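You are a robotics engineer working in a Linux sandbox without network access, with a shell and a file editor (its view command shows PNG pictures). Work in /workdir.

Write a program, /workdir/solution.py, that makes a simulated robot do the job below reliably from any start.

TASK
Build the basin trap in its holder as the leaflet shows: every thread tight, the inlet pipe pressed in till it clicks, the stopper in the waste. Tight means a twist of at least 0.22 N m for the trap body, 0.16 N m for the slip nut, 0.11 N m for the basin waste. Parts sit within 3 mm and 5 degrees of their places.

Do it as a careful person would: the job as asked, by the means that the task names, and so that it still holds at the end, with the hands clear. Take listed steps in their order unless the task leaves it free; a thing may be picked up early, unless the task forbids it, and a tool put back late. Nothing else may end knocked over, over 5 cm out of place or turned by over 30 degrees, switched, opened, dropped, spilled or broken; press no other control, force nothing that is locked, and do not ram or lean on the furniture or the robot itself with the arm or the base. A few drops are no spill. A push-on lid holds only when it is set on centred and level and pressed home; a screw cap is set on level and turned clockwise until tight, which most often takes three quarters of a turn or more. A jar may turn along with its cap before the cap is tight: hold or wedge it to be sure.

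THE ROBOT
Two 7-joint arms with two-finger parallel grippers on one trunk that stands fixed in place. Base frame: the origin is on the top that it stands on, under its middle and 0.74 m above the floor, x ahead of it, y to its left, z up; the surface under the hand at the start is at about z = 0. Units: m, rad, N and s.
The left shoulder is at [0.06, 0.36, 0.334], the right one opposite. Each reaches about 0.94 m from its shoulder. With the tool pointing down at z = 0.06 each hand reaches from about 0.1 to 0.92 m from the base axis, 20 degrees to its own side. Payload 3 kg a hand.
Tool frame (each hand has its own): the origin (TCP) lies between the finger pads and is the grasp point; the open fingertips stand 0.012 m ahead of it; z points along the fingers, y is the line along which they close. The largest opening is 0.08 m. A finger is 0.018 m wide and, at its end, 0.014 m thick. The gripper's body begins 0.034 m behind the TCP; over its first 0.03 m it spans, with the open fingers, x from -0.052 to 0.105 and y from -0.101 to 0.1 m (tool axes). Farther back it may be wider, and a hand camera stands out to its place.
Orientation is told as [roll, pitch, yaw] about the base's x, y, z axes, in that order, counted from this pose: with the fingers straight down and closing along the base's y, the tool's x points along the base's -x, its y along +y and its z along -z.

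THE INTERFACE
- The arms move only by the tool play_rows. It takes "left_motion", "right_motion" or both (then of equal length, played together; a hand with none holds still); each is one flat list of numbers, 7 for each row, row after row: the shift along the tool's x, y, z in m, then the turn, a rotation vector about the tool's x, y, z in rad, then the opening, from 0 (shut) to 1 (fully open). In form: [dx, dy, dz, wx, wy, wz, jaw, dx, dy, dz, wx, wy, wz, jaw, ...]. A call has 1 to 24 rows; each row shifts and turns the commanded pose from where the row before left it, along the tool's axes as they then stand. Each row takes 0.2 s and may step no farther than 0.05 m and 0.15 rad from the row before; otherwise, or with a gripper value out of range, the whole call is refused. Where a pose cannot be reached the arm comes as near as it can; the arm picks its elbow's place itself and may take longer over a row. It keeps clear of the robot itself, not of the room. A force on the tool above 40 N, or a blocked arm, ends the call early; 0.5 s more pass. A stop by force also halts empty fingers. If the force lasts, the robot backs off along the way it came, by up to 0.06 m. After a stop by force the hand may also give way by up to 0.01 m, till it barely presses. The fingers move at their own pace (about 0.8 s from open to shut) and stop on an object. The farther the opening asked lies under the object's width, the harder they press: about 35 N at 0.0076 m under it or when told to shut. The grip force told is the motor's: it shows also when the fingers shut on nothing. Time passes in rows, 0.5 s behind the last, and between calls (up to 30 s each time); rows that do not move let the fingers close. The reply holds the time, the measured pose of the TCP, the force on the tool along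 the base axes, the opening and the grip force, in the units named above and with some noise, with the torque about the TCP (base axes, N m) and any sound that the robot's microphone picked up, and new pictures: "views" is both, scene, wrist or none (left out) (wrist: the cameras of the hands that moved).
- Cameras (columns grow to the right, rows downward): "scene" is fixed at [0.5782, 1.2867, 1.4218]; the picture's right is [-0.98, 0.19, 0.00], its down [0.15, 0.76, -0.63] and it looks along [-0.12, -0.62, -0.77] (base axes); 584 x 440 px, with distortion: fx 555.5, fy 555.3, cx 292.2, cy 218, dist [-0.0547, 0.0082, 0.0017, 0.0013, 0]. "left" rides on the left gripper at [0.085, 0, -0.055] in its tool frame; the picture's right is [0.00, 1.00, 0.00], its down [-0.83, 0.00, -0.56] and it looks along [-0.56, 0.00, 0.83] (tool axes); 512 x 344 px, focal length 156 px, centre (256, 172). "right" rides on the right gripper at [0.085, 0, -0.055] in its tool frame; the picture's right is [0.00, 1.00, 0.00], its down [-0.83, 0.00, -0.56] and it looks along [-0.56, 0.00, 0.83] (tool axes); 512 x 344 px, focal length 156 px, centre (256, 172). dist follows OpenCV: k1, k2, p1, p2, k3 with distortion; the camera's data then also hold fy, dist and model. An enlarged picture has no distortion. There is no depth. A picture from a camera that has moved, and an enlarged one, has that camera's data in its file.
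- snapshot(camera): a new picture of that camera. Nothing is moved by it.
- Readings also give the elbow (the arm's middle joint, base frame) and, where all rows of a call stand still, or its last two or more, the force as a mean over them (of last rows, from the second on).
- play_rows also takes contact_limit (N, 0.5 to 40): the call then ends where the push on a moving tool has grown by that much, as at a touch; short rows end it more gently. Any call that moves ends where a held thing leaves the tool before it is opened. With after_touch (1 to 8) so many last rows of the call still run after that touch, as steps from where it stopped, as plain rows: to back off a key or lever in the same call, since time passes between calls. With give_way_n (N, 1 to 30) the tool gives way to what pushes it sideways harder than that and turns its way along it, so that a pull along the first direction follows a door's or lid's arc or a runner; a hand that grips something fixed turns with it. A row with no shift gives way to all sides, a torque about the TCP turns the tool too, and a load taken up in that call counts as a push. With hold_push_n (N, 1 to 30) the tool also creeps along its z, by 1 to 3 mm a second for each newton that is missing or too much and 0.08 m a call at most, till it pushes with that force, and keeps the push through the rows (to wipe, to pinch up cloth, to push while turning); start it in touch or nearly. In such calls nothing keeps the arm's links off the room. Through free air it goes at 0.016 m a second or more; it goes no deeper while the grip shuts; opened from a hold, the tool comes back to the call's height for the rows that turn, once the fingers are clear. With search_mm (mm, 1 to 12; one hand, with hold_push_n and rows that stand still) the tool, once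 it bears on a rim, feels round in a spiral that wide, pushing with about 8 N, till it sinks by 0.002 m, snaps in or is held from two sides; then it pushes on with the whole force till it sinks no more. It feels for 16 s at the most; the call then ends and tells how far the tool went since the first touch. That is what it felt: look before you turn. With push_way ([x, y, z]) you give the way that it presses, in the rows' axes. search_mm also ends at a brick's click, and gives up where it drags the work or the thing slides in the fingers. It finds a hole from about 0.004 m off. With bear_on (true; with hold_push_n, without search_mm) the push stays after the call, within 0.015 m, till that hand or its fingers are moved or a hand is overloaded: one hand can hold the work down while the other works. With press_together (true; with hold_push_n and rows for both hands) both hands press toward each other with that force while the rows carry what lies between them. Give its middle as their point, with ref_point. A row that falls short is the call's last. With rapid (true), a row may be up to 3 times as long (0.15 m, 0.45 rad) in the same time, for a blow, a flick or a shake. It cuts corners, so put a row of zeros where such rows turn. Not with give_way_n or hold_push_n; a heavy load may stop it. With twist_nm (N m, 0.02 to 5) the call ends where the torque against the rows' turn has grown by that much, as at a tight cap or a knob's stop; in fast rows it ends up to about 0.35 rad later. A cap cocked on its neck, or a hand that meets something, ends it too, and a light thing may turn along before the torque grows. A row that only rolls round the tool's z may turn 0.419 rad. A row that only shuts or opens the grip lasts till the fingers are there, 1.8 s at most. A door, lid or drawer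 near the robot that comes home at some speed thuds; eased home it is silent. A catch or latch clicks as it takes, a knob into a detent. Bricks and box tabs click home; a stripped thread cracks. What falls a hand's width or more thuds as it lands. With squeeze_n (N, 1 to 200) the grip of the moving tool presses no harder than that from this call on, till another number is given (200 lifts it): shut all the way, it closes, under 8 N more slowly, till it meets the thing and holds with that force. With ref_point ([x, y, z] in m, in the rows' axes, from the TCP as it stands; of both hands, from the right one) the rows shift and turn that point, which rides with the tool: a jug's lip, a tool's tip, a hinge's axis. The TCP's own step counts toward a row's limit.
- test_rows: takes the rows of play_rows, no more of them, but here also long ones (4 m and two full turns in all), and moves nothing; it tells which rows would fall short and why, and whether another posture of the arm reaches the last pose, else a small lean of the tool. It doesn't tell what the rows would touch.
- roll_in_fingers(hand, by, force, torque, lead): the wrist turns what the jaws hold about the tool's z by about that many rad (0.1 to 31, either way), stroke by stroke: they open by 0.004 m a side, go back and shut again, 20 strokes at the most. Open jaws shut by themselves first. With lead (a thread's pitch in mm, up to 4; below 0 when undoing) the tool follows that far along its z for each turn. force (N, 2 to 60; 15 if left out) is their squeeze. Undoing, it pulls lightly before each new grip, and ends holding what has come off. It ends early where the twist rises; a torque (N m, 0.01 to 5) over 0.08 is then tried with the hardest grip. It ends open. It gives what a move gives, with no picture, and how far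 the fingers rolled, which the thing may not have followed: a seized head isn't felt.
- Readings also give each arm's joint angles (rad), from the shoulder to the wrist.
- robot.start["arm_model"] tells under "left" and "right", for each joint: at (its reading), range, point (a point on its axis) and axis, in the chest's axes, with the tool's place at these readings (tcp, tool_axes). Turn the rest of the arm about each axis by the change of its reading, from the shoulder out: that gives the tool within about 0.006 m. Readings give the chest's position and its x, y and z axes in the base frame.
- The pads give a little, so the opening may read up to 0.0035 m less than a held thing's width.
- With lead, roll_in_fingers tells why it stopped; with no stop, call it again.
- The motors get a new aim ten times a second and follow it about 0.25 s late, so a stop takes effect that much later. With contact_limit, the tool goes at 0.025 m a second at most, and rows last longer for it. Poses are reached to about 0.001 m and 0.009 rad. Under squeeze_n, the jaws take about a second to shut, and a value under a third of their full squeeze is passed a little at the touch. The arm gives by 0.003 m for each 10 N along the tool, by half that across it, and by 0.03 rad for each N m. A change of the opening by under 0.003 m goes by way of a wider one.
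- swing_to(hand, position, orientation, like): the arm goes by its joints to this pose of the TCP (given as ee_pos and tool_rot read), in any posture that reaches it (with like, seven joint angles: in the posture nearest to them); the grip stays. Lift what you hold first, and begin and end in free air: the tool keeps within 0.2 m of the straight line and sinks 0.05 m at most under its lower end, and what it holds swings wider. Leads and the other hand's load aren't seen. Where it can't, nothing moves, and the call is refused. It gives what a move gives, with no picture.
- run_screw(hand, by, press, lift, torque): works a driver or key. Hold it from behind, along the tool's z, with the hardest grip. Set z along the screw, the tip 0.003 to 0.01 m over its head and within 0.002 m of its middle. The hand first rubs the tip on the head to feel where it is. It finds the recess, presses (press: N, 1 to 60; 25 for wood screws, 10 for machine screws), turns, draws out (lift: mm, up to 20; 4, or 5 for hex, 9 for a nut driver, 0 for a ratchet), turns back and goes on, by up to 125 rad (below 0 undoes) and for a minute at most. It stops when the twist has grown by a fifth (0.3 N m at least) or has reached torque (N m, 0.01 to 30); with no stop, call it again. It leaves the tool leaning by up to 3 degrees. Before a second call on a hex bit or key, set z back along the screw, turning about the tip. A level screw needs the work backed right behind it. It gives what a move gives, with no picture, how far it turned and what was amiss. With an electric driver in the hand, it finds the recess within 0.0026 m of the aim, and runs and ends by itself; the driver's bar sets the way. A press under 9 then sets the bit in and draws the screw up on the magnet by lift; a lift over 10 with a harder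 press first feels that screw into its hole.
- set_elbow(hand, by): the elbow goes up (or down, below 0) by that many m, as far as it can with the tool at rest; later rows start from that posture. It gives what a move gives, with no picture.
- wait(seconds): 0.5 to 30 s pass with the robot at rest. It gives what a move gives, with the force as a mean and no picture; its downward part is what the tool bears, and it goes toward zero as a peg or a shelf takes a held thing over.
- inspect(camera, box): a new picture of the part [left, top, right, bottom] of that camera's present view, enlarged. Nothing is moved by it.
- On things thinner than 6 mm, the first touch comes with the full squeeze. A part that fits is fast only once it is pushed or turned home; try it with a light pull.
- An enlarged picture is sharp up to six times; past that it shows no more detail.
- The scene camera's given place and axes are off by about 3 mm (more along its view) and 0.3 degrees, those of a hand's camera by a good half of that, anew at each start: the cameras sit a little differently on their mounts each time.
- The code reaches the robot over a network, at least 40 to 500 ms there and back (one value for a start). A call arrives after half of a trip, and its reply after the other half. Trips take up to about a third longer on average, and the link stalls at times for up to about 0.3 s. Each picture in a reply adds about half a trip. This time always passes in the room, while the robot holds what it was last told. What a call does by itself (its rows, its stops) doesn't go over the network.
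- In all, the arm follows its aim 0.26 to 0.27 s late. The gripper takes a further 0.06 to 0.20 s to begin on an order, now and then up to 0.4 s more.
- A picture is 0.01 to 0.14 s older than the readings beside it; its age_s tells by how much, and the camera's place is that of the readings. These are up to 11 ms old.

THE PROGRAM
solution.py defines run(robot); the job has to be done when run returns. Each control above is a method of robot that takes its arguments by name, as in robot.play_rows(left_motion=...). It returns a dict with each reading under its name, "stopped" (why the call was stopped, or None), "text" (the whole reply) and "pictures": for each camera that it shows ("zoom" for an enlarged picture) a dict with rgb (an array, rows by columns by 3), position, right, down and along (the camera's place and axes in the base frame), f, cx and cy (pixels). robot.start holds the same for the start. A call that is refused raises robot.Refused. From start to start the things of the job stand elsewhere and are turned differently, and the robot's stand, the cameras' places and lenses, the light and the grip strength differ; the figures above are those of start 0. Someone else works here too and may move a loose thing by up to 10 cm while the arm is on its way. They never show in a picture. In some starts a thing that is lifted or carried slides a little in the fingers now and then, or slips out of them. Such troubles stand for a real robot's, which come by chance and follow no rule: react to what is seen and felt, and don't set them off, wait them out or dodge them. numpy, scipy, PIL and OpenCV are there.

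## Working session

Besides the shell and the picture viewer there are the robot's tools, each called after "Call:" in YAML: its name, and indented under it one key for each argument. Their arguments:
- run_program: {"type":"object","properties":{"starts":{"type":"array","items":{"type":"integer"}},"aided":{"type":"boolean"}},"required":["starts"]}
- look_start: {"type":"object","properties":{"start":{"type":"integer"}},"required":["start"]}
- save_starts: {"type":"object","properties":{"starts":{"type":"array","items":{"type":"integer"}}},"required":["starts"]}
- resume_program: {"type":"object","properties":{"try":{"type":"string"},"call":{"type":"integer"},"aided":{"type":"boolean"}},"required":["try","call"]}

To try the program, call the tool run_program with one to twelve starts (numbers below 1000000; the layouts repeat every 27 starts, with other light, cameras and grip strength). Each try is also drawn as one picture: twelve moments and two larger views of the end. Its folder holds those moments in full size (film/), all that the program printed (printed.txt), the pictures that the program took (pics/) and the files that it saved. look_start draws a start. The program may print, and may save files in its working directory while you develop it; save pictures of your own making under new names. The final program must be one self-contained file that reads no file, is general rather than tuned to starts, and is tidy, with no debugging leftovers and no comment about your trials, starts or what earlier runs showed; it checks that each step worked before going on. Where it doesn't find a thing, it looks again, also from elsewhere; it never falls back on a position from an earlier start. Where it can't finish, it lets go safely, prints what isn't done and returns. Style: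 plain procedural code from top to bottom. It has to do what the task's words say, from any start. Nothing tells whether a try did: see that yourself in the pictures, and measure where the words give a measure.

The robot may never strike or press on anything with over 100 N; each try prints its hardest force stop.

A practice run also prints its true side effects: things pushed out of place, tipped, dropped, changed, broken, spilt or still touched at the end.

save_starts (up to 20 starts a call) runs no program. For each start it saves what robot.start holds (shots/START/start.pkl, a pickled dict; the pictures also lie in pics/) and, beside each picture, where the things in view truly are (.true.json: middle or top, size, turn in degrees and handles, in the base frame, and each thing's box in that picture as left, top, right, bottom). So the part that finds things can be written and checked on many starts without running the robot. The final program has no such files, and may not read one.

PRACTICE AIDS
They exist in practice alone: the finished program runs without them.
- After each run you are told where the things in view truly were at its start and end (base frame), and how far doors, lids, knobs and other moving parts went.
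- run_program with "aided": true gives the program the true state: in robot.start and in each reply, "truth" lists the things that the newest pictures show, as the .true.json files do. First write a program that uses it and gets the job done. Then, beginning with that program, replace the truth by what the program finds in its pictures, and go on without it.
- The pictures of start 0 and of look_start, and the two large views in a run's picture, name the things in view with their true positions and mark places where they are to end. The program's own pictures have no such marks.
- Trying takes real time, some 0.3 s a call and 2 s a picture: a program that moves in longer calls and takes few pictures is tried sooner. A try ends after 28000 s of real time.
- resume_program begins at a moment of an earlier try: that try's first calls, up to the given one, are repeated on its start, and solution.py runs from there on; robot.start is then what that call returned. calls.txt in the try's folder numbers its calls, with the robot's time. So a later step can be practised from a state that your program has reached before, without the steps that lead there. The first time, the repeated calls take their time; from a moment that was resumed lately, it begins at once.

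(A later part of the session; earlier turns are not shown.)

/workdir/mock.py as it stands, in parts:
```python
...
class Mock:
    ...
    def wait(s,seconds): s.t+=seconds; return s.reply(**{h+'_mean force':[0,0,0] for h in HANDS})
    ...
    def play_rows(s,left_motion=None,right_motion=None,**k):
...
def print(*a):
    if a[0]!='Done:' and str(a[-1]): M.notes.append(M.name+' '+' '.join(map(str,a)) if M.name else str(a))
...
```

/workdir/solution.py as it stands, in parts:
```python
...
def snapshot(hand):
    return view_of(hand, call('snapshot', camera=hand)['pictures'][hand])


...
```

```bash
cd /workdir && cat src/70_work.py
```

```text
# ---------------------------------------------------------------- the steps

def holds(hand):
    """Whether the shut fingers have something between them."""
    return S['jaw'][hand] == 0 and S['now'][hand + '_opening'] > 0.005


def grips_rightly(hand, name):
    return abs(S['now'][hand + '_opening'] - STEPS[name]['width']) < 0.004


def check_grip(hand):
    if not holds(hand):
        raise Missing('the %s slipped from the fingers' % S['held'])
    if S['ready'] and not grips_rightly(hand, S['held']):
        S['ready'] = False
        raise Trouble('the %s has slid in the fingers' % S['held'])


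def take_hold(hand, name, ready=True):
    """Note how a part that has just been gripped sits in the fingers, and whether it can go on the trap like that."""
    (tcp, tool), thing, part = pose(hand), S['things'][name], PARTS[name]
    foot, axes = tool.T @ (thing['foot'] - tcp), tool.T @ thing['axes']
    squared = turned(np.cross(axes[:, 2], unit(axes[:, 2] * ([0, 1, 0] if held_by_ends(axes) else [1, 0, 1]))))
    foot, axes = squared @ foot, squared @ axes
    if name in SOFT_SEALS:
        axes = np.column_stack([np.cross([0, 1, 0], axes[:, 2]), [0, SQUASHED, 0], axes[:, 2]])
    S['held'], S['hold'], S['ready'] = name, (foot, axes), ready
    S['fallen'].discard(name)
    heights = np.linspace(min(part['height'] / 2, 0.6 * part['radius']), part['height'], 4)
    balls = [(height * UP, part['radius']) for height in heights]
    balls += [(np.array([0.04, 0, OUTLET_HEIGHT]), 0.025)] * (name == 'trap body')
    S['load'][hand] = [[*(foot + axes @ middle), radius] for middle, radius in balls]


def let_go(hand, opening):
    S['held'], S['load'][hand] = None, ()
    set_opening(hand, opening)


def rise_to(hand, height):
    if pose(hand)[0][2] < height:
        shift(hand, (height - pose(hand)[0][2]) * UP)


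def hover(hand):
    """Bring the empty hand above the trap."""
    above = np.append(S['holder'][:2], trap_top() + 0.04)
    if np.linalg.norm((pose(hand)[0] - above)[:2]) > 0.06:
        go_to_start(nearest_plan(plan_column(hand, above, 0, tool_axes(YAWS), FULL_OPENING), 'the trap'))
    rise_to(hand, above[2])


def nudge(name):
    """Push a part over the table toward more room; it then has to be found anew."""
    plan = plan_nudge(name)
    S['hand'] = hand = plan['hand']
    set_opening(hand, 0, squeeze_n=10)
    go_to_start(plan)
    above = pose(hand)[0]
    if approach(hand, plan['low'], plan['axes'], plan['way'], touch=3):
        glide(hand, plan['end'], contact_limit=5)
        glide(hand, plan['low'], contact_limit=5)
    bar(plan['low'], plan['axes'])
    glide(hand, above)
    set_opening(hand, FULL_OPENING)
    S['fallen'].add(name)
    del S['things'][name]


def make_way(name):
    """Set a loose part aside that stands next to one which cannot be gripped; if there is none, push that one."""
    distances = {other: np.linalg.norm((middle_of(other) - middle_of(name))[:2]) for other in S['things']
                 if other not in (name, *S['built'], *SEALS)}
    for other in sorted(distances, key=distances.get):
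        if distances[other] < 0.11 and plan_grasp(other):
            pick_up(other)
            return set_down(S['hand'])
    nudge(name)


def pick_up(name):
    """Take a part from the table and lift it; look for it anew if it is no longer where it was."""
    for _ in range(7):
        if name not in S['things']:
            search(name, S['last seen'].get(name))
        if name not in S['things']:
            raise Trouble('the %s is nowhere to be seen' % name)
        thing, S['last seen'][name] = S['things'][name], S['things'][name]['foot']
        plan, planned = plan_grasp(name), dict(thing)
        if not plan:
            make_way(name)
            continue
        S['hand'] = hand = plan['hand']
        go_to_start(plan)
        set_opening(hand, plan['opening'])
        if not measure_on_table(hand, name):
            del S['things'][name]
            continue
        moved, turn = thing['foot'] - planned['foot'], thing['axes'].T @ planned['axes']
        if turn[2, 2] < 0.8:
            bar(planned['foot'] + plan['offset'], plan['axes'])
        if (np.linalg.norm(moved) > 0.008 or turn[2, 2] < 0.99 or stands_level(name) != plan['level']
                or name == 'trap body' and plan['level'] and turn[0, 0] < 0.8):
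            continue
        place, above = thing['foot'] + plan['offset'], pose(hand)[0] + moved
        if approach(hand, place, plan['axes'], plan['way']) or np.linalg.norm(pose(hand)[0] - place) < 0.003:
            set_opening(hand, 0, squeeze_n=STEPS[name]['squeeze'])
            if holds(hand) and (plan['aside'] or grips_rightly(hand, name)):
                take_hold(hand, name, not plan['aside'])
                glide(hand, above + 0.01 * UP)
                return check_grip(hand)
            set_opening(hand, plan['opening'])
        bar(place, plan['axes'])
        S['fallen'].add(name)
        glide(hand, above)
    raise Trouble('the %s cannot be gripped' % name)


def set_down(hand):
    """Set the held part on a free spot of the table, to be gripped in another way, and draw the open hand up."""
    name, S['ready'] = S['held'], False
    S['fallen'].add(name)
    line_up(hand, True)
    plan = plan_set_down(hand)
    go_to_start(plan)
    check_grip(hand)
    above = pose(hand)[0]
    line_up(hand, True)
    place = plan['foot'] + (0 if plan['gap'] else 0.004) * UP - plan['axes'] @ S['hold'][0]
    if not approach(hand, place, plan['axes']) and pose(hand)[0][2] > place[2] + 0.015:
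        bar(place, plan['axes'])
        glide(hand, above)
        raise Trouble('the %s is stopped above the table' % name)
    if not plan['gap']:
        push_down(hand, 2)
    thing = held_pose(hand)
    if plan['tilt'] < PARTS[name]['tipping']:
        thing.update(foot=thing['foot'] * [1, 1, 0], axes=turned(bearing(thing['axes'][:, 0]) * UP))
    let_go(hand, plan['opening'])
    bar(*pose(hand))
    rise_to(hand, above[2])


def line_up(hand, free, also=()):
    """Look at the held part and the other points given; gives the nearest tool axes that set it on, and the view."""
    name, thing = S['held'], held_pose(hand)
    view = close_up(hand, np.vstack([cage(name, thing['foot'], thing['axes'], 0.006 if len(also) else 0.02), *also]))
    measure_hold(hand, view)
    choices = placing_axes(name, S['hold'], free)
    return choices[np.argmax(choices[:, :, 1] @ pose(hand)[1][:, 1])], view


def bring_over_trap(hand, name):
    """Carry the held part over the trap and line it up; gives the middle of the trap's top and the tool's axes."""
    if name in ('trap cup', 'trap body'):
        line_up(hand, False)
    free = False
    plans = plan_over_trap(hand, name, S['hold'][0], placing_axes(name, S['hold']))
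    if not plans and name == 'trap body':
        plans, free = plan_over_trap(hand, name, S['hold'][0], placing_axes(name, S['hold'], free=True)), True
    go_to_start(nearest_plan(plans, 'the trap'))
    for attempt in range(4):
        check_grip(hand)
        axes, view = line_up(hand, free, np.append(S['holder'][:2], trap_top()) + 0.03 * heading(YAWS))
        mouth, seen = measure_mouth(hand, view)
        turn = Rot.from_matrix(axes @ pose(hand)[1].T).magnitude()
        if turn < 0.06 and held_pose(hand)['foot'][2] > trap_top() + 0.012 and (seen or attempt > 1):
            break
        glide(hand, mouth + 0.025 * UP - axes @ (S['hold'][0] + [0 if seen else 0.025, 0, 0]), axes)
    return mouth, axes


def insert(hand, name):
    """Set the held part down on the trap, feeling round for the way in if it catches."""
    mouth, axes = bring_over_trap(hand, name)
    place, rest, searches = mouth + 0.002 * UP - axes @ S['hold'][0], STEPS[name]['rest'], 0
    if approach(hand, place, axes):
        settle(hand, place, 0.0007)
    for _ in range(10):
        check_grip(hand)
        height = held_pose(hand)['foot'][2]
        if height > rest + 0.005:
            shift(hand, (rest + 0.003 - height) * UP, stride=0.005, contact_limit=5)
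        push_down(hand, 10 if name == 'inlet pipe' and height < rest + 0.006 else 4)
        reached = held_pose(hand)['foot'][2]
        if reached < rest + (0.004 if not STEPS[name]['twist'] else 0.0028 if searches else 0.0018):
            return check_grip(hand)
        if height - reached < 0.001:
            if searches == 2:
                break
            push_down(hand, 8, search_mm=3)
            searches += 1
    raise Trouble('the %s does not go in' % name)


def drop_ring(hand, name):
    """Let the held ring go just above the trap, as well centred as the arm can."""
    mouth, axes = bring_over_trap(hand, name)
    place = mouth - axes @ S['hold'][0]
    place[2] = max(place[2], mouth[2] + finger_depth(axes)) + 0.0012
    if not approach(hand, place, axes, touch=4):
        if pose(hand)[0][2] > place[2] + 0.005:
            raise Trouble('the %s is stopped above the trap' % name)
        place[2] = max(place[2], pose(hand)[0][2] + 0.0015)
    settle(hand, place, 0.0004)
    check_grip(hand)
    let_go(hand, 2 * PARTS[name]['radius'] + 0.004)
    set_opening(hand, wide_opening(name))
    S['things'][name].update(foot=np.append(mouth[:2], STEPS[name]['seat']), axes=np.eye(3))


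def seat_ring(hand, name):
    """See that a ring is down; one that hangs on the rim is pressed level and wiped off it with shut fingers.

    A steep one would slide off under the press, so it is first stroked level from its low side.
    """
    height, _, press_at, wipe = RIMS[name]
    rim = np.append(S['things'][name]['foot'][:2], height)
    for attempt in range(5):
        hover(hand)
        glide(hand, np.append(rim[:2], trap_top() + 0.04), tool_axes(tool_angles(pose(hand)[1])[2]))
        hanging = ring_high_side(hand, name, rim, 0.08 - 0.03 * attempt)
        if hanging is None:
            return
        side, tilt = hanging
        place = rim + press_at * side + (FINGERTIP + 0.009) * UP
        axes, skip = tool_axes(bearing(side) + np.array([0, np.pi])), S['built'] + ['holder', 'outlet']
        plan = nearest_plan(plan_column(hand, place, trap_top() + 0.04 - place[2], axes, 0, skip), 'the rim')
        set_opening(hand, 0, squeeze_n=10)
        go_to_start(plan)
        if tilt > 0.5 and name in SOFT_SEALS:
            stroke = (press_at + 0.02) * side
            shift(hand, -stroke)
            shift(hand, (trap_top() + FINGERTIP + 0.007 - pose(hand)[0][2]) * UP, contact_limit=3)
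            shift(hand, stroke, stride=0.004, contact_limit=5)
        approach(hand, place, plan['axes'], touch=3)
        push_down(hand, 2)
        play(hand, [[*(plan['axes'].T @ side * wipe / 10), 0, 0, 0]] * 10, hold_push_n=2)
        hover(hand)
        set_opening(hand, 0.06)
    raise Trouble('the %s hangs on the rim' % name)


def look_at_trap(hand, name):
    """Draw the open hand up and tell how far above its seat a part stands; a fallen one is seen from three sides."""
    hover(hand)
    turn, fallen, views = np.copysign(0.9, wrist_turn(hand)) * UP, name in S['fallen'], []
    for attempt in range(3):
        if attempt:
            shift(hand, 0 * UP, turn)
        views.append(close_up(hand, cage(name, *seated_pose(name), 0.03 if name == 'trap body' or fallen else 0.012)))
        if attempt == 2 or not fallen:
            height = measure_on_trap(views if fallen else views[-1:], name)
            if height is not None:
                S['fallen'].discard(name)
                return height
    raise Missing('the %s is not on the trap' % name)


def reach_round(hand, name, plan=None):
    """Bring the open fingers down round a part that stands on the trap, so that they will close across its axis."""
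    thing, grip = S['things'][name], STEPS[name]['grip']
    if plan is None:
        plan = nearest_plan([dict(one, cost=one['cost'] + 200 * (one['axes'][:, 1] @ thing['axes'][:, 2]) ** 2)
                             for one in plan_over_trap(hand, name, grip * UP, tool_axes(YAWS))], 'the trap')
        make_room(hand, plan['track'])
    travel(hand, inverse(hand, np.append(thing['foot'][:2], trap_top() + 0.04), plan['axes'], plan['track'][0])[0][0])
    set_opening(hand, wide_opening(name))
    look_at_trap(hand, name)
    if not approach(hand, thing['foot'] + grip * thing['axes'][:, 2], plan['axes']):
        raise Trouble('the fingers do not get round the ' + name)


def borne_weight(hand):
    return -call('wait', seconds=4)[hand + '_mean force'][2]


def take_off(hand, name):
    """Lift the part that the fingers are round a little; tells whether it is loose, and then holds it as if picked up.

    If the hand feels the weight of the trap come along, it sets the trap back and lets go.
    """
    thing, step, empty = S['things'][name], STEPS[name], borne_weight(hand)
    set_opening(hand, 0, squeeze_n=step['squeeze'])
    if S['now'][hand + '_opening'] < step['width'] - 0.004:
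        raise Missing('the %s is not on the trap' % name)
    low = pose(hand)[0]
    if (shift(hand, 0.006 * UP, stride=0.002, contact_limit=3)['stopped']
            or borne_weight(hand) - empty > step['weight'] + 0.3):
        glide(hand, low, stride=0.002, contact_limit=5)
        set_opening(hand, wide_opening(name))
        hover(hand)
        return False
    thing['foot'] = pose(hand)[0] - step['grip'] * thing['axes'][:, 2]
    S['built'].remove(name)
    take_hold(hand, name)
    return True


def lift_tipped(hand, name):
    """Grip a part that has tipped over on the trap across its axis, above all that is built, to set it aside."""
    thing, part = S['things'][name], PARTS[name]
    axis, floor = thing['axes'][:, 2], trap_top(name) + FINGERTIP + 0.001
    place = thing['foot'] + axis * (STEPS[name]['grip'] - 0.004 if axis[2] > 0.7 else part['height'] / 2)
    place[2] = max(place[2], floor, top_of(name) - 0.03)
    yaws = bearing(axis) + (YAWS if axis[2] < -0.99 else np.array([0, np.pi]))
    plan = nearest_plan([plan for one in HANDS for plan in plan_column(
        one, place, top_of(name) + 0.04 - place[2], tool_axes(yaws), FULL_OPENING, S['built'] + ['holder', 'outlet'])],
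        'the ' + name)
    S['hand'] = hand = plan['hand']
    go_to_start(plan)
    set_opening(hand, FULL_OPENING)
    if not approach(hand, place, plan['axes'], touch=3) and pose(hand)[0][2] > place[2] + 0.01:
        raise Trouble('the fingers do not get round the ' + name)
    set_opening(hand, 0, squeeze_n=STEPS[name]['squeeze'])
    if not holds(hand):
        raise Missing('the %s is not on the trap' % name)
    S['built'].remove(name)
    take_hold(hand, name, False)
    shift(hand, (trap_top() + 0.02 + foot_height(name, thing['axes']) - thing['foot'][2]) * UP, stride=0.005)


def roll(hand, angle, twist):
    """Turn what the fingers are round, following its thread; gives how far they rolled and what stopped them."""
    reply = call('roll_in_fingers', hand=hand, by=angle, force=25, torque=twist,
                 lead=float(np.sign(angle)) * THREAD_PITCH * 1000)
    S['jaw'][hand] = min(reply[hand + '_opening'] / FULL_OPENING, 1)
    return reply.get('fingers rolled', 0), reply['stopped']


def come_clear(hand, name):
    """Open the fingers wide after a hard grip; a light grip first frees a part that clings to a pad and pulls on it."""
    for _ in range(4):
        set_opening(hand, 0, squeeze_n=10)
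        set_opening(hand, wide_opening(name))
        if np.linalg.norm(call('wait', seconds=1)[hand + '_mean force']) < 0.7:
            return


def screw_in(hand, name):
    """Turn a part that stands on its thread till it is tight; one that binds early is taken off to be set on anew."""
    step, rolled, tight = STEPS[name], 0, False
    if not S['held']:
        reach_round(hand, name)
    S['held'], S['load'][hand] = None, ()
    axis, run = pose(hand)[0][:2], 2 * np.pi * (step['rest'] - step['seat']) / THREAD_PITCH
    while not tight and rolled < (run + 1 if name == 'basin waste' else 2 * run):
        angle, stopped = roll(hand, run / 2 if rolled else 1.5, step['twist'])
        rolled, tight = rolled + max(angle, 1), 'torque asked' in str(stopped)
        if stopped and not tight:
            raise Trouble('the %s cannot be turned on: %s' % (name, stopped))
        if abs(joints(hand)[2]) > 0.5:
            call('set_elbow', hand=hand, by=0.2)
        yaw = tool_angles(pose(hand)[1])[2] + (0 if tight else wrist_turn(hand))
        glide(hand, np.append(axis, pose(hand)[0][2]), tool_axes(yaw))
    come_clear(hand, name)
    if not tight and name == 'basin waste':
        rise_to(hand, trap_top() + 0.04)
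        hand, tight = tighten_waste(), True
    if not tight:
        raise Trouble('the %s does not come tight' % name)
    if look_at_trap(hand, name) > (0.0045 if rolled > 0.7 * run and name != 'basin waste' else 0.003):
        reach_round(hand, name)
        roll(hand, -rolled - 3, 1.0)
        take_off(hand, name)
        raise Trouble('the %s does not run down its thread' % name)


def tighten_waste():
    """The inlet pipe would turn along, so one hand holds it from the side while the other tightens the waste."""
    plan = plan_steadying()
    side, hand, helper = plan['side'], plan['turn']['hand'], plan['side']['hand']
    S['hand'], step = hand, STEPS['basin waste']
    go_to_start(side)
    set_opening(helper, side['opening'])
    back, inward = pose(helper)[0], side['axes'][:, 2]
    try:
        if not approach(helper, forward(helper, side['track'][0])[0][0], side['axes'], -inward):
            raise Trouble('the %s hand does not get round the inlet pipe' % helper)
        set_opening(helper, 0, squeeze_n=30)
        if abs(S['now'][helper + '_opening'] - STEPS['dip pipe']['width']) > 0.004:
            raise Trouble('the %s hand has not got the inlet pipe' % helper)
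        reach_round(hand, 'basin waste', plan['turn'])
        for back_stroke in [STROKE / 2] + [STROKE] * 17:
            shift(hand, 0 * UP, back_stroke * UP)
            set_opening(hand, 0, squeeze_n=step['squeeze'])
            stopped = play(hand, [[0, 0, 0, 0, 0, STROKE / 22]] * 22, twist_nm=step['twist'])['stopped']
            set_opening(hand, step['width'] + 0.012)
            if stopped:
                break
    finally:
        set_opening(hand, FULL_OPENING)
        rise_to(hand, trap_top() + 0.04)
        set_opening(helper, side['opening'])
        glide(helper, back)
    if 'torque grew' not in str(stopped):
        raise Trouble('the basin waste does not come tight')
    return hand


def put_on(hand, name):
    """Bring the held part to the trap; the inlet pipe is pressed till it clicks, a threaded part stays in the hand."""
    S['sounds'] = ''
    (drop_ring if name in SEALS else insert)(hand, name)
    for force in (10, 16, 22):
        if name == 'inlet pipe' and 'snap' not in S['sounds']:
            push_down(hand, force, rows=10)
    if S['held']:
        held_pose(hand)
        if not STEPS[name]['twist'] or pose(hand)[1][2, 2] > -0.999:
            let_go(hand, wide_opening(name))
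    S['built'].append(name)


def secure(hand, name):
    """Check a part that is on the trap and do what it still needs; one that is not down is taken off again."""
    step = STEPS[name]
    if name in SEALS:
        return seat_ring(hand, name)
    if not S['held']:
        home = look_at_trap(hand, name) < step['rest'] - step['seat'] + 0.003
        if name == 'inlet pipe':
            home = 'snap' in S['sounds']
        if tipped(name):
            lift_tipped(hand, name)
            raise Trouble('the %s has tipped over on the trap' % name)
        if not home:
            reach_round(hand, name)
            if take_off(hand, name) or not (step['twist'] or name == 'inlet pipe'):
                raise Trouble('the %s is not home' % name)
    if step['twist']:
        screw_in(hand, name)


def back_off(name, missing):
    """After a mishap, draw the hand up with what it still holds, and note where the part may be.

    One that was lost over the trap, or last seen there and nowhere since, is looked for on the trap.
    """
    hand, socket = S['hand'], np.append(S['holder'][:2], 0)
    slipped = S['held'] and (missing or not holds(hand))
    if slipped:
        S['held'], S['last seen'][name] = None, held_pose(hand)['foot'] * [1, 1, 0]
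    over_trap = name in S['last seen'] and np.linalg.norm(S['last seen'][name] - socket) < 0.02
    if over_trap and (slipped or name not in S['things']):
        S['things'][name], missing = dict(foot=socket + STEPS[name]['rest'] * UP, axes=np.eye(3)), False
        S['built'].append(name)
    if not S['held']:
        S['fallen'].add(name)
        let_go(hand, max(wide_opening(name), S['now'][hand + '_opening']))
    if np.linalg.norm((pose(hand)[0] - socket)[:2]) < 0.06:
        rise_to(hand, trap_top() + (0.03 + STEPS[name]['grip'] if S['held'] else 0.04))
    if missing and name in S['built']:
        S['built'].remove(name)
        S['last seen'][name] = socket
    if not S['held'] and name not in S['built']:
        S['things'].pop(name, None)


def build_in(name):
    """Do one step of the leaflet, going on from wherever a mishap leaves it, after every third with a new grip."""
    S['barred'] = []
    for attempt in range(14):
        try:
            if name not in S['built']:
                if not S['held']:
                    pick_up(name)
                if not S['ready']:
                    set_down(S['hand'])
                    continue
                put_on(S['hand'], name)
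            secure(S['hand'], name)
            S['things'][name]['foot'][2] = STEPS[name]['seat']
            return
        except Trouble as trouble:
            print('Trying again:', trouble)
            back_off(S['held'] or name, isinstance(trouble, Missing))
            S['ready'] = S['ready'] and attempt % 3 < 2
    raise Trouble('the %s could not be built in' % name)


def give_up(hand):
    """Let go of a part that is still held: on a free spot, or failing that on whatever lies under it."""
    try:
        set_down(hand)
    except (Trouble, S['robot'].Refused) as trouble:
        print('Letting go where the hand is:', trouble)
        if holds(hand):
            S['held'], height = None, held_pose(hand)['foot'][2]
            shift(hand, -height * UP, contact_limit=4)
        let_go(hand, FULL_OPENING)


def begin(robot):
    S.clear()
    S.update(robot=robot, now=robot.start, sounds='', random=np.random.default_rng(0), hand='right', held=None,
             arm={hand: load_arm(robot.start, hand) for hand in HANDS}, jaw=dict.fromkeys(HANDS, 1.0),
             load=dict.fromkeys(HANDS, ()), lens={}, balance={}, socket={}, solids={}, things={}, built=[],
             fallen=set(), barred=[], ready=False, holder=None, board=None, table=None)
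    S['mount error'], S['last seen'] = dict.fromkeys(HANDS, np.zeros(6)), {}
    for hand in HANDS:
        view, (tcp, axes) = view_of(hand, robot.start['pictures'][hand]), pose(hand)
        S['lens'][hand] = dict(view, place=axes.T @ (view['place'] - tcp), axes=axes.T @ view['axes'])


def run(robot):
    begin(robot)
    to_do = list(STEPS)
    try:
        survey()
        for hand in HANDS:
            calibrate(hand)
        while to_do:
            build_in(to_do[0])
            print('Done:', to_do.pop(0))
    except Exception as trouble:
        print('Stopped: %s. Not done: %s.' % (trouble, ', '.join(to_do)))
        if S['held']:
            give_up(S['hand'])
    rise_to(S['hand'], pose(S['hand'])[0][2] + 0.06)
```

```bash
cd /workdir && cat mk.sh; ls; ls tmp | head -100
```

```text
#!/bin/bash
# mk.sh [state.pkl] -> dev solution ; mk.sh final -> plain solution
cd /workdir
if [ "$1" = final ]; then cat src/*.py > solution.py; else echo -n "$1" > tmp/resume.txt; cat src/*.py harness.py > solution.py; fi
python3 -c "import ast;ast.parse(open('solution.py').read())"
contact.py
dev.py
devlib.py
ex1.py
ex2.py
ex3.py
ex4.py
ex5.py
exhead.py
exp_drop.py
exp_trap.py
harness.py
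lg.sh
mk.sh
mock.py
mont.py
pics
rep.sh
runs
shots
solution.py
src
start0
sub.py
tmp
vr.py
vw.py
a.png
a0.png
all.py
alt.py
b.png
before.txt
d1.py
d2.py
d3.py
d4.py
d45.py
d46.py
d47.py
dbg.py
e1.py
e10.py
e11.py
e12.py
e2.py
e3.py
e4.py
e5.py
e6.py
e7.py
e8.py
e9.py
ed.py
exp_head.py
exp_old.py
f1.py
f2.py
f3.py
f4.py
f5.py
f6.py
fall.py
fall2.py
final_040.py
final_048.py
final_064.py
final_066.py
geo.py
geo1.py
geo10.png
geo2.py
geo9.png
h.py
holders.json
holders_all.json
jt.py
jt2.py
m.png
m.py
m0.py
m1.txt
m2.txt
nud.py
o1
o1.txt
o2
o2.txt
ov.py
probe.txt
rect.py
resume.txt
rings.py
rows.pkl
s.py
sil.py
sil2.py
sil3.py
src_037
src_039
src_042
src_048
src_057
src_060
src_064
src_066
src_old
st.py
st2.py
st3.py
state_A.pkl
state_B.pkl
state_C.pkl
state_D.pkl
state_E.pkl
state_a.pkl
state_b.pkl
state_c.pkl
state_d.pkl
state_e.pkl
state_f.pkl
state_g.pkl
state_h.pkl
state_i.pkl
state_j.pkl
state_k.pkl
state_l.pkl
```

```bash
cd /workdir; head -c 1500 tmp/probe.txt; for s in 1054 1061 1062; do echo == $s; grep -n roll_in runs/067_start$s/calls.txt | cut -d: -f2 | tr '\n' ';'; echo; done; sed -n 395,492p runs/067_start1062/calls.txt | tr '\n' ';'
```

```text
none
== 1054
201 343.4 s roll_in_fingers;203 378.8 s roll_in_fingers;205 408.4 s roll_in_fingers;288 547.8 s roll_in_fingers;290 584.4 s roll_in_fingers;292 627.8 s roll_in_fingers;372 755.3 s roll_in_fingers;374 789.8 s roll_in_fingers;376 823.3 s roll_in_fingers;
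== 1061
196 300.9 s roll_in_fingers;198 334.2 s roll_in_fingers;200 364.7 s roll_in_fingers;286 506.9 s roll_in_fingers;288 543.6 s roll_in_fingers;290 578.1 s roll_in_fingers;452 847.5 s roll_in_fingers;454 881.1 s roll_in_fingers;456 914.5 s roll_in_fingers;
== 1062
184 253.0 s roll_in_fingers;186 285.9 s roll_in_fingers;188 314.3 s roll_in_fingers;287 438.2 s roll_in_fingers;289 472.3 s roll_in_fingers;291 512.8 s roll_in_fingers;396 649.6 s roll_in_fingers;398 682.6 s roll_in_fingers;400 715.4 s roll_in_fingers;
395 642.6 s play_rows;396 649.6 s roll_in_fingers;397 652.8 s play_rows;398 682.6 s roll_in_fingers;399 685.3 s play_rows;400 715.4 s roll_in_fingers;401 718.0 s play_rows;402 720.0 s play_rows;403 721.4 s play_rows;404 722.9 s wait;405 723.9 s play_rows;406 726.1 s swing_to;407 727.5 s swing_to;408 728.7 s swing_to;409 730.1 s swing_to;410 731.6 s swing_to;411 732.6 s wait;412 734.4 s play_rows;413 737.0 s play_rows;414 738.0 s play_rows;415 738.9 s play_rows;416 740.2 s play_rows;417 742.6 s swing_to;418 744.3 s swing_to;419 745.3 s wait;420 746.7 s play_rows;421 747.6 s play_rows;422 747.7 s inspect;423 751.7 s play_rows;424 752.8 s play_rows;425 753.7 s play_rows;426 755.1 s play_rows;427 757.0 s play_rows;428 761.9 s play_rows;429 764.0 s play_rows;430 766.1 s play_rows;431 767.5 s play_rows;432 772.5 s play_rows;433 773.6 s play_rows;434 775.8 s play_rows;435 777.5 s play_rows;436 782.5 s play_rows;437 783.7 s play_rows;438 785.9 s play_rows;439 787.6 s play_rows;440 792.5 s play_rows;441 793.7 s play_rows;442 795.9 s play_rows;443 797.5 s play_rows;444 802.5 s play_rows;445 804.5 s play_rows;446 806.7 s play_rows;447 808.6 s play_rows;448 813.6 s play_rows;449 815.0 s play_rows;450 817.1 s play_rows;451 818.3 s play_rows;452 823.3 s play_rows;453 824.6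 s play_rows;454 826.8 s play_rows;455 828.7 s play_rows;456 830.4 s play_rows;457 831.6 s play_rows;458 832.8 s play_rows;459 833.8 s play_rows;460 835.1 s play_rows;461 836.3 s play_rows;462 837.1 s play_rows;463 837.1 s inspect;464 840.7 s swing_to;465 842.3 s swing_to;466 844.0 s swing_to;467 846.4 s swing_to;468 847.5 s wait;469 849.6 s swing_to;470 851.1 s swing_to;471 852.1 s wait;472 854.3 s play_rows;473 854.3 s inspect;474 856.3 s play_rows;475 857.5 s play_rows;476 858.4 s play_rows;477 859.7 s play_rows;478 860.9 s play_rows;479 862.7 s swing_to;480 863.8 s swing_to;481 864.9 s swing_to;482 865.9 s wait;483 866.0 s inspect;484 868.0 s play_rows;485 868.9 s play_rows;486 869.9 s play_rows;487 870.8 s play_rows;488 872.6 s play_rows;489 874.2 s play_rows;490 875.2 s play_rows;491 875.2 s inspect;492 876.3 s play_rows;
```

```bash
cd /workdir && sed -n 200,212p runs/067_start1054/calls.txt | tr '\n' ';'; echo; sed -n 290,298p runs/067_start1054/calls.txt | tr '\n' ';'; echo; sed -n 376,440p runs/067_start1054/calls.txt | tr '\n' ';'; echo; f=$(find shots -name '*.true.json' | head -1); head -c 700 $f; echo; grep -n "truth" harness.py devlib.py exhead.py | head -12; grep -n "torque" ex*.py devlib.py harness.py | head -12
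```

```text
200 336.2 s play_rows;201 343.4 s roll_in_fingers;202 347.9 s play_rows;203 378.8 s roll_in_fingers;204 379.9 s play_rows;205 408.4 s roll_in_fingers;206 409.5 s play_rows;207 412.1 s play_rows;208 413.8 s play_rows;209 415.6 s wait;210 416.8 s play_rows;211 417.1 s inspect;212 419.9 s swing_to;
290 584.4 s roll_in_fingers;291 588.3 s play_rows;292 627.8 s roll_in_fingers;293 628.8 s play_rows;294 632.0 s play_rows;295 633.4 s play_rows;296 635.2 s wait;297 636.4 s play_rows;298 636.7 s inspect;
376 823.3 s roll_in_fingers;377 826.2 s play_rows;378 828.8 s play_rows;379 830.5 s play_rows;380 832.2 s wait;381 833.4 s play_rows;382 835.9 s swing_to;383 838.0 s swing_to;384 840.0 s swing_to;385 841.4 s wait;386 844.3 s play_rows;387 847.7 s play_rows;388 849.5 s play_rows;389 851.1 s play_rows;390 853.3 s play_rows;391 855.5 s swing_to;392 857.4 s swing_to;393 859.4 s swing_to;394 861.2 s swing_to;395 862.5 s wait;396 864.0 s play_rows;397 865.1 s play_rows;398 865.4 s inspect;399 867.4 s play_rows;400 868.8 s play_rows;401 870.0 s play_rows;402 871.6 s play_rows;403 873.6 s play_rows;404 878.9 s play_rows;405 880.3 s play_rows;406 882.7 s play_rows;407 884.5 s play_rows;408 890.5 s play_rows;409 892.7 s play_rows;410 895.1 s play_rows;411 896.8 s play_rows;412 902.1 s play_rows;413 903.5 s play_rows;414 906.0 s play_rows;415 907.6 s play_rows;416 912.8 s play_rows;417 914.4 s play_rows;418 917.0 s play_rows;419 918.8 s play_rows;420 924.7 s play_rows;421 926.9 s play_rows;422 929.3 s play_rows;423 930.9 s play_rows;424 936.9 s play_rows;425 939.1 s play_rows;426 941.5 s play_rows;427 943.4 s play_rows;428 945.3 s play_rows;429 946.7 s play_rows;430 948.2 s play_rows;431 949.5 s play_rows;432 951.1 s play_rows;433 952.5 s play_rows;434 952.8 s inspect;435 955.3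 s swing_to;436 957.3 s swing_to;437 959.4 s swing_to;438 960.6 s wait;439 962.2 s swing_to;440 964.3 s swing_to;
{"time_s": 0.0, "things": [{"name": "trap cup", "centre": [0.375, 0.379, 0.026], "size": [0.058, 0.058, 0.052], "yaw": 75.0, "tilt": 0, "foot_top_z": [0.0, 0.052], "box": [243, 180, 268, 205]}, {"name": "hair catcher", "centre": [0.28, -0.08, 0.026], "size": [0.04, 0.04, 0.052], "yaw": -2.0, "tilt": 0, "foot_top_z": [0.0, 0.052], "box": [261, 321, 286, 360]}, {"name": "cup seal", "centre": [0.229, 0.319, 0.02], "size": [0.058, 0.058, 0.004], "yaw": -99.0, "tilt": 0, "foot_top_z": [0.018, 0.022], "box": [187, 213, 214, 230]}, {"name": "dip pipe", "centre": [0.419, -0.225, 0.055], "size": [0.039, 0.039, 0.11], "yaw": 41.0, "tilt": 0, "foot_top_z": [0.0, 0.11], "box": [376, 341, 406, 405]}, {"n
harness.py:5:H = dict(n=0, log=open('log.txt', 'w'), truth={}, views=[], pics=0)
harness.py:29:    for o in truth_items(r): H['truth'][o['name']] = o
harness.py:31:def truth_items(r):
harness.py:32:    t = r.get('truth') or []
harness.py:36:    o = H['truth'].get(name)
harness.py:63:traced('fit_fallen', lambda r, v, name, *a: log('   fallen', name, 'q=%.2f' % r[2], 'mid', r[0] + r[1][:, 2] * PARTS[name]['height'] / 2, 'axis', np.round(r[1][:, 2], 2), 'TRUE', {k: v for k, v in H['truth'].get(name, {}).items() if k not in ('name', 'box')}))
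harness.py:65:traced('best_turn', lambda r, v, name, *a: log('   turn', name, 'q=%.2f' % r, 'yaw=%.1f' % np.degrees(bearing(S['things'][name]['axes'][:, 0])), 'true', H['truth'].get(name, {}).get('yaw')))
harness.py:87:    return {k.split()[-1]: H['truth'][k].get('yaw') for k in ('trap cup', 'trap body', 'slip nut', 'inlet pipe', 'basin waste') if k in H['truth']}
harness.py:112:            for o in truth_items(robot.start): H['truth'][o['name']] = o
harness.py:115:            for o in truth_items(robot.start): H['truth'][o['name']] = o
devlib.py:48:def truth(r=None):
devlib.py:49:    return {t['name']:t for t in (r or S['r']).get('truth',[])}
ex5.py:9:            play(h,[[0,0,0,0,0,0.04]]*2,hold_push_n=F,bear_on=True); out.append((S['now'][h+'_torque'][2],S['now'][h+'_ft_force'][2]))
exhead.py:73:    return f"t={r['time']} {'foot' if t else 'tcp'}={mm((t['foot'] if t else pose(h)[0])-[*S['holder'][:2],0])} yaw={r[h+'_tool_rot'][2]} F={r[h+'_ft_force']} T={r[h+'_torque']} o={r[h+'_opening']} "+' | '.join(l[:150] for l in extra(r).split(' | ') if 'joints allow' not in l)
exhead.py:131:def xscrew(h,n,torque):
exhead.py:133:        r=call('roll_in_fingers',hand=h,by=10,force=25,torque=torque,lead=2.4); print(' roll',fb(h)[:330])
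devlib.py:12:    return f"t={r['time']} p={np.round(r[h+'_ee_pos'],4)} r={np.round(r[h+'_tool_rot'],3)} F={r[h+'_ft_force']} T={r[h+'_torque']} o={r[h+'_opening']} g={r[h+'_grip_force']} stop={r['stopped']}"
harness.py:94:        out.append('%.3f:%.2f' % (wrap(y0 - tool_angles(pose(hand)[1])[2]), r[hand + '_torque'][2]))
harness.py:95:        if abs(r[hand + '_torque'][2]) > 0.6: break
harness.py:100:    if 'twist_nm' in k and 'torque grew' in str(r['stopped']): log('PROBE at stop', r[hand + '_torque']); probe(hand)
harness.py:102:traced('roll', lambda r, hand, *a: 'torque asked' in str(r[1]) and probe(hand))
```

```bash
cd /workdir && cat > tmp/twist_probe.py <<'EOF'
import numpy as np
def run(robot):
    st = robot.start
    hand = min(('left', 'right'), key=lambda h: np.hypot(st[h + '_ee_pos'][0] - 0.34, st[h + '_ee_pos'][1] + 0.05)
               + abs(st[h + '_tool_rot'][0]) + abs(st[h + '_tool_rot'][1]))
    def play(rows, **k):
        return robot.play_rows(**{hand + '_motion': [float(v) for r in rows for v in r]}, **k)
    def yaws():
        out = {}
        for cam in ('scene',):
            for t in robot.snapshot(camera=cam).get('truth', []):
                if t['name'] in ('trap cup', 'trap body', 'slip nut', 'inlet pipe', 'basin waste') and abs(t['centre'][0] - 0.34) < 0.03 and abs(t['centre'][1] + 0.05) < 0.03:
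                    out[t['name'].split()[-1]] = t['yaw']
        return out
    def torque():
        rs = [robot.wait(seconds=0.5) for _ in range(5)]
        return np.mean([r[hand + '_torque'][2] for r in rs]), rs[-1][hand + '_tool_rot'][2]
    t0, y0 = torque()
    print(hand, st[hand + '_ee_pos'], 'open: torque %.3f' % t0, yaws())
    r = play([[0] * 7] * 2, squeeze_n=40)
    print('opening', r[hand + '_opening'])
    for i in range(12):
        r = play([[0, 0, 0, 0, 0, 0.012, 0], [0] * 7])
        t, y = torque()
        print('hand turned %.1f deg twist %.3f' % (np.degrees(y0 - y), t - t0), yaws(), r.get('heard') or '')
        if abs(t - t0) > 0.55:
            break
    play([[0] * 6 + [1]] * 2)
EOF
cp tmp/twist_probe.py solution.py
```

```text
(no output)
```

Call:
resume_program:
  try: "067_start1054"
  call: 429
  aided: true

```text
start 1054: the program ran to its end; ended at 1055 s after 92 calls; force stops 0; side effects: bt tube is still touched; bt inlet is still touched; picture: runs/068_start1054/film.png
truly, at the start (base frame, m): trap cup middle [0.253, -0.115, 0.026], turned -91.0 degrees; hair catcher middle [0.077, 0.16, 0.026], turned 68.0 degrees; cup seal middle [0.263, 0.233, 0.02], turned -95.0 degrees; dip pipe middle [0.406, -0.308, 0.055], turned -12.0 degrees; neck seal middle [0.256, 0.158, 0.021], turned -95.0 degrees; waste washer middle [0.25, 0.088, 0.02], turned -95.0 degrees; waste stopper middle [0.156, 0.08, 0.014], turned -79.0 degrees; trap body middle [0.37, 0.341, 0.037], turned 124.0 degrees; slip nut middle [0.483, 0.051, 0.012], turned 156.0 degrees; inlet pipe middle [0.493, -0.259, 0.024], turned 58.0 degrees; basin waste middle [0.1, -0.166, 0.019], turned -88.0 degrees; trap leaflet middle [0.675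, -0.088, 0.133], turned -83.0 degrees; seal board middle [0.257, 0.163, 0.009], turned -95.0 degrees
truly, at the end (base frame, m): trap cup middle [0.34, -0.05, 0.036], turned -91.0 degrees; dip pipe middle [0.341, -0.05, 0.095], turned -35.0 degrees; waste stopper middle [0.156, 0.08, 0.014], turned -79.0 degrees; trap body middle [0.34, -0.064, 0.091], turned -89.0 degrees; slip nut middle [0.34, -0.05, 0.13], turned 51.0 degrees; inlet pipe middle [0.341, -0.05, 0.158], turned 34.0 degrees; basin waste middle [0.341, -0.05, 0.191], turned 119.0 degrees; seal board middle [0.257, 0.163, 0.009], turned -95.0 degrees; trap leaflet middle [0.675, -0.088, 0.133], turned -83.0 degrees
right [0.3407, -0.0501, 0.2109] open: torque -0.008 {'cup': -92.0, 'body': -90.0, 'nut': 51.0, 'pipe': 35.0, 'waste': 127.0}
opening 0.0557
hand turned 0.5 deg twist 0.100 {'cup': -92.0, 'body': -90.0, 'nut': 51.0, 'pipe': 35.0, 'waste': 126.0} 
hand turned 1.4 deg twist 0.160 {'cup': -92.0, 'body': -90.0, 'nut': 51.0, 'pipe': 35.0, 'waste': 125.0} 
hand turned 2.0 deg twist 0.126 {'cup': -92.0, 'body': -90.0, 'nut': 51.0, 'pipe': 35.0, 'waste': 125.0} 
hand turned 2.9 deg twist 0.132 {'cup': -92.0, 'body': -90.0, 'nut': 51.0, 'pipe': 34.0, 'waste': 124.0} 
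hand turned 3.3 deg twist 0.122 {'cup': -92.0, 'body': -89.0, 'nut': 51.0, 'pipe': 34.0, 'waste': 123.0} 
hand turned 4.1 deg twist 0.124 {'cup': -92.0, 'body': -89.0, 'nut': 51.0, 'pipe': 34.0, 'waste': 123.0} 
hand turned 4.8 deg twist 0.156 {'cup': -92.0, 'body': -89.0, 'nut': 51.0, 'pipe': 34.0, 'waste': 122.0} 
hand turned 5.5 deg twist 0.182 {'cup': -92.0, 'body': -89.0, 'nut': 51.0, 'pipe': 34.0, 'waste': 121.0} 
hand turned 6.0 deg twist 0.150 {'cup': -92.0, 'body': -89.0, 'nut': 51.0, 'pipe': 34.0, 'waste': 121.0} 
hand turned 6.8 deg twist 0.154 {'cup': -92.0, 'body': -89.0, 'nut': 51.0, 'pipe': 34.0, 'waste': 120.0} 
hand turned 7.6 deg twist 0.120 {'cup': -92.0, 'body': -89.0, 'nut': 51.0, 'pipe': 34.0, 'waste': 119.0} 
hand turned 8.3 deg twist 0.218 {'cup': -91.0, 'body': -89.0, 'nut': 51.0, 'pipe': 33.0, 'waste': 118.0}
```

```bash
cd /workdir && cp tmp/final_066.py solution.py
```

```text
(no output)
```

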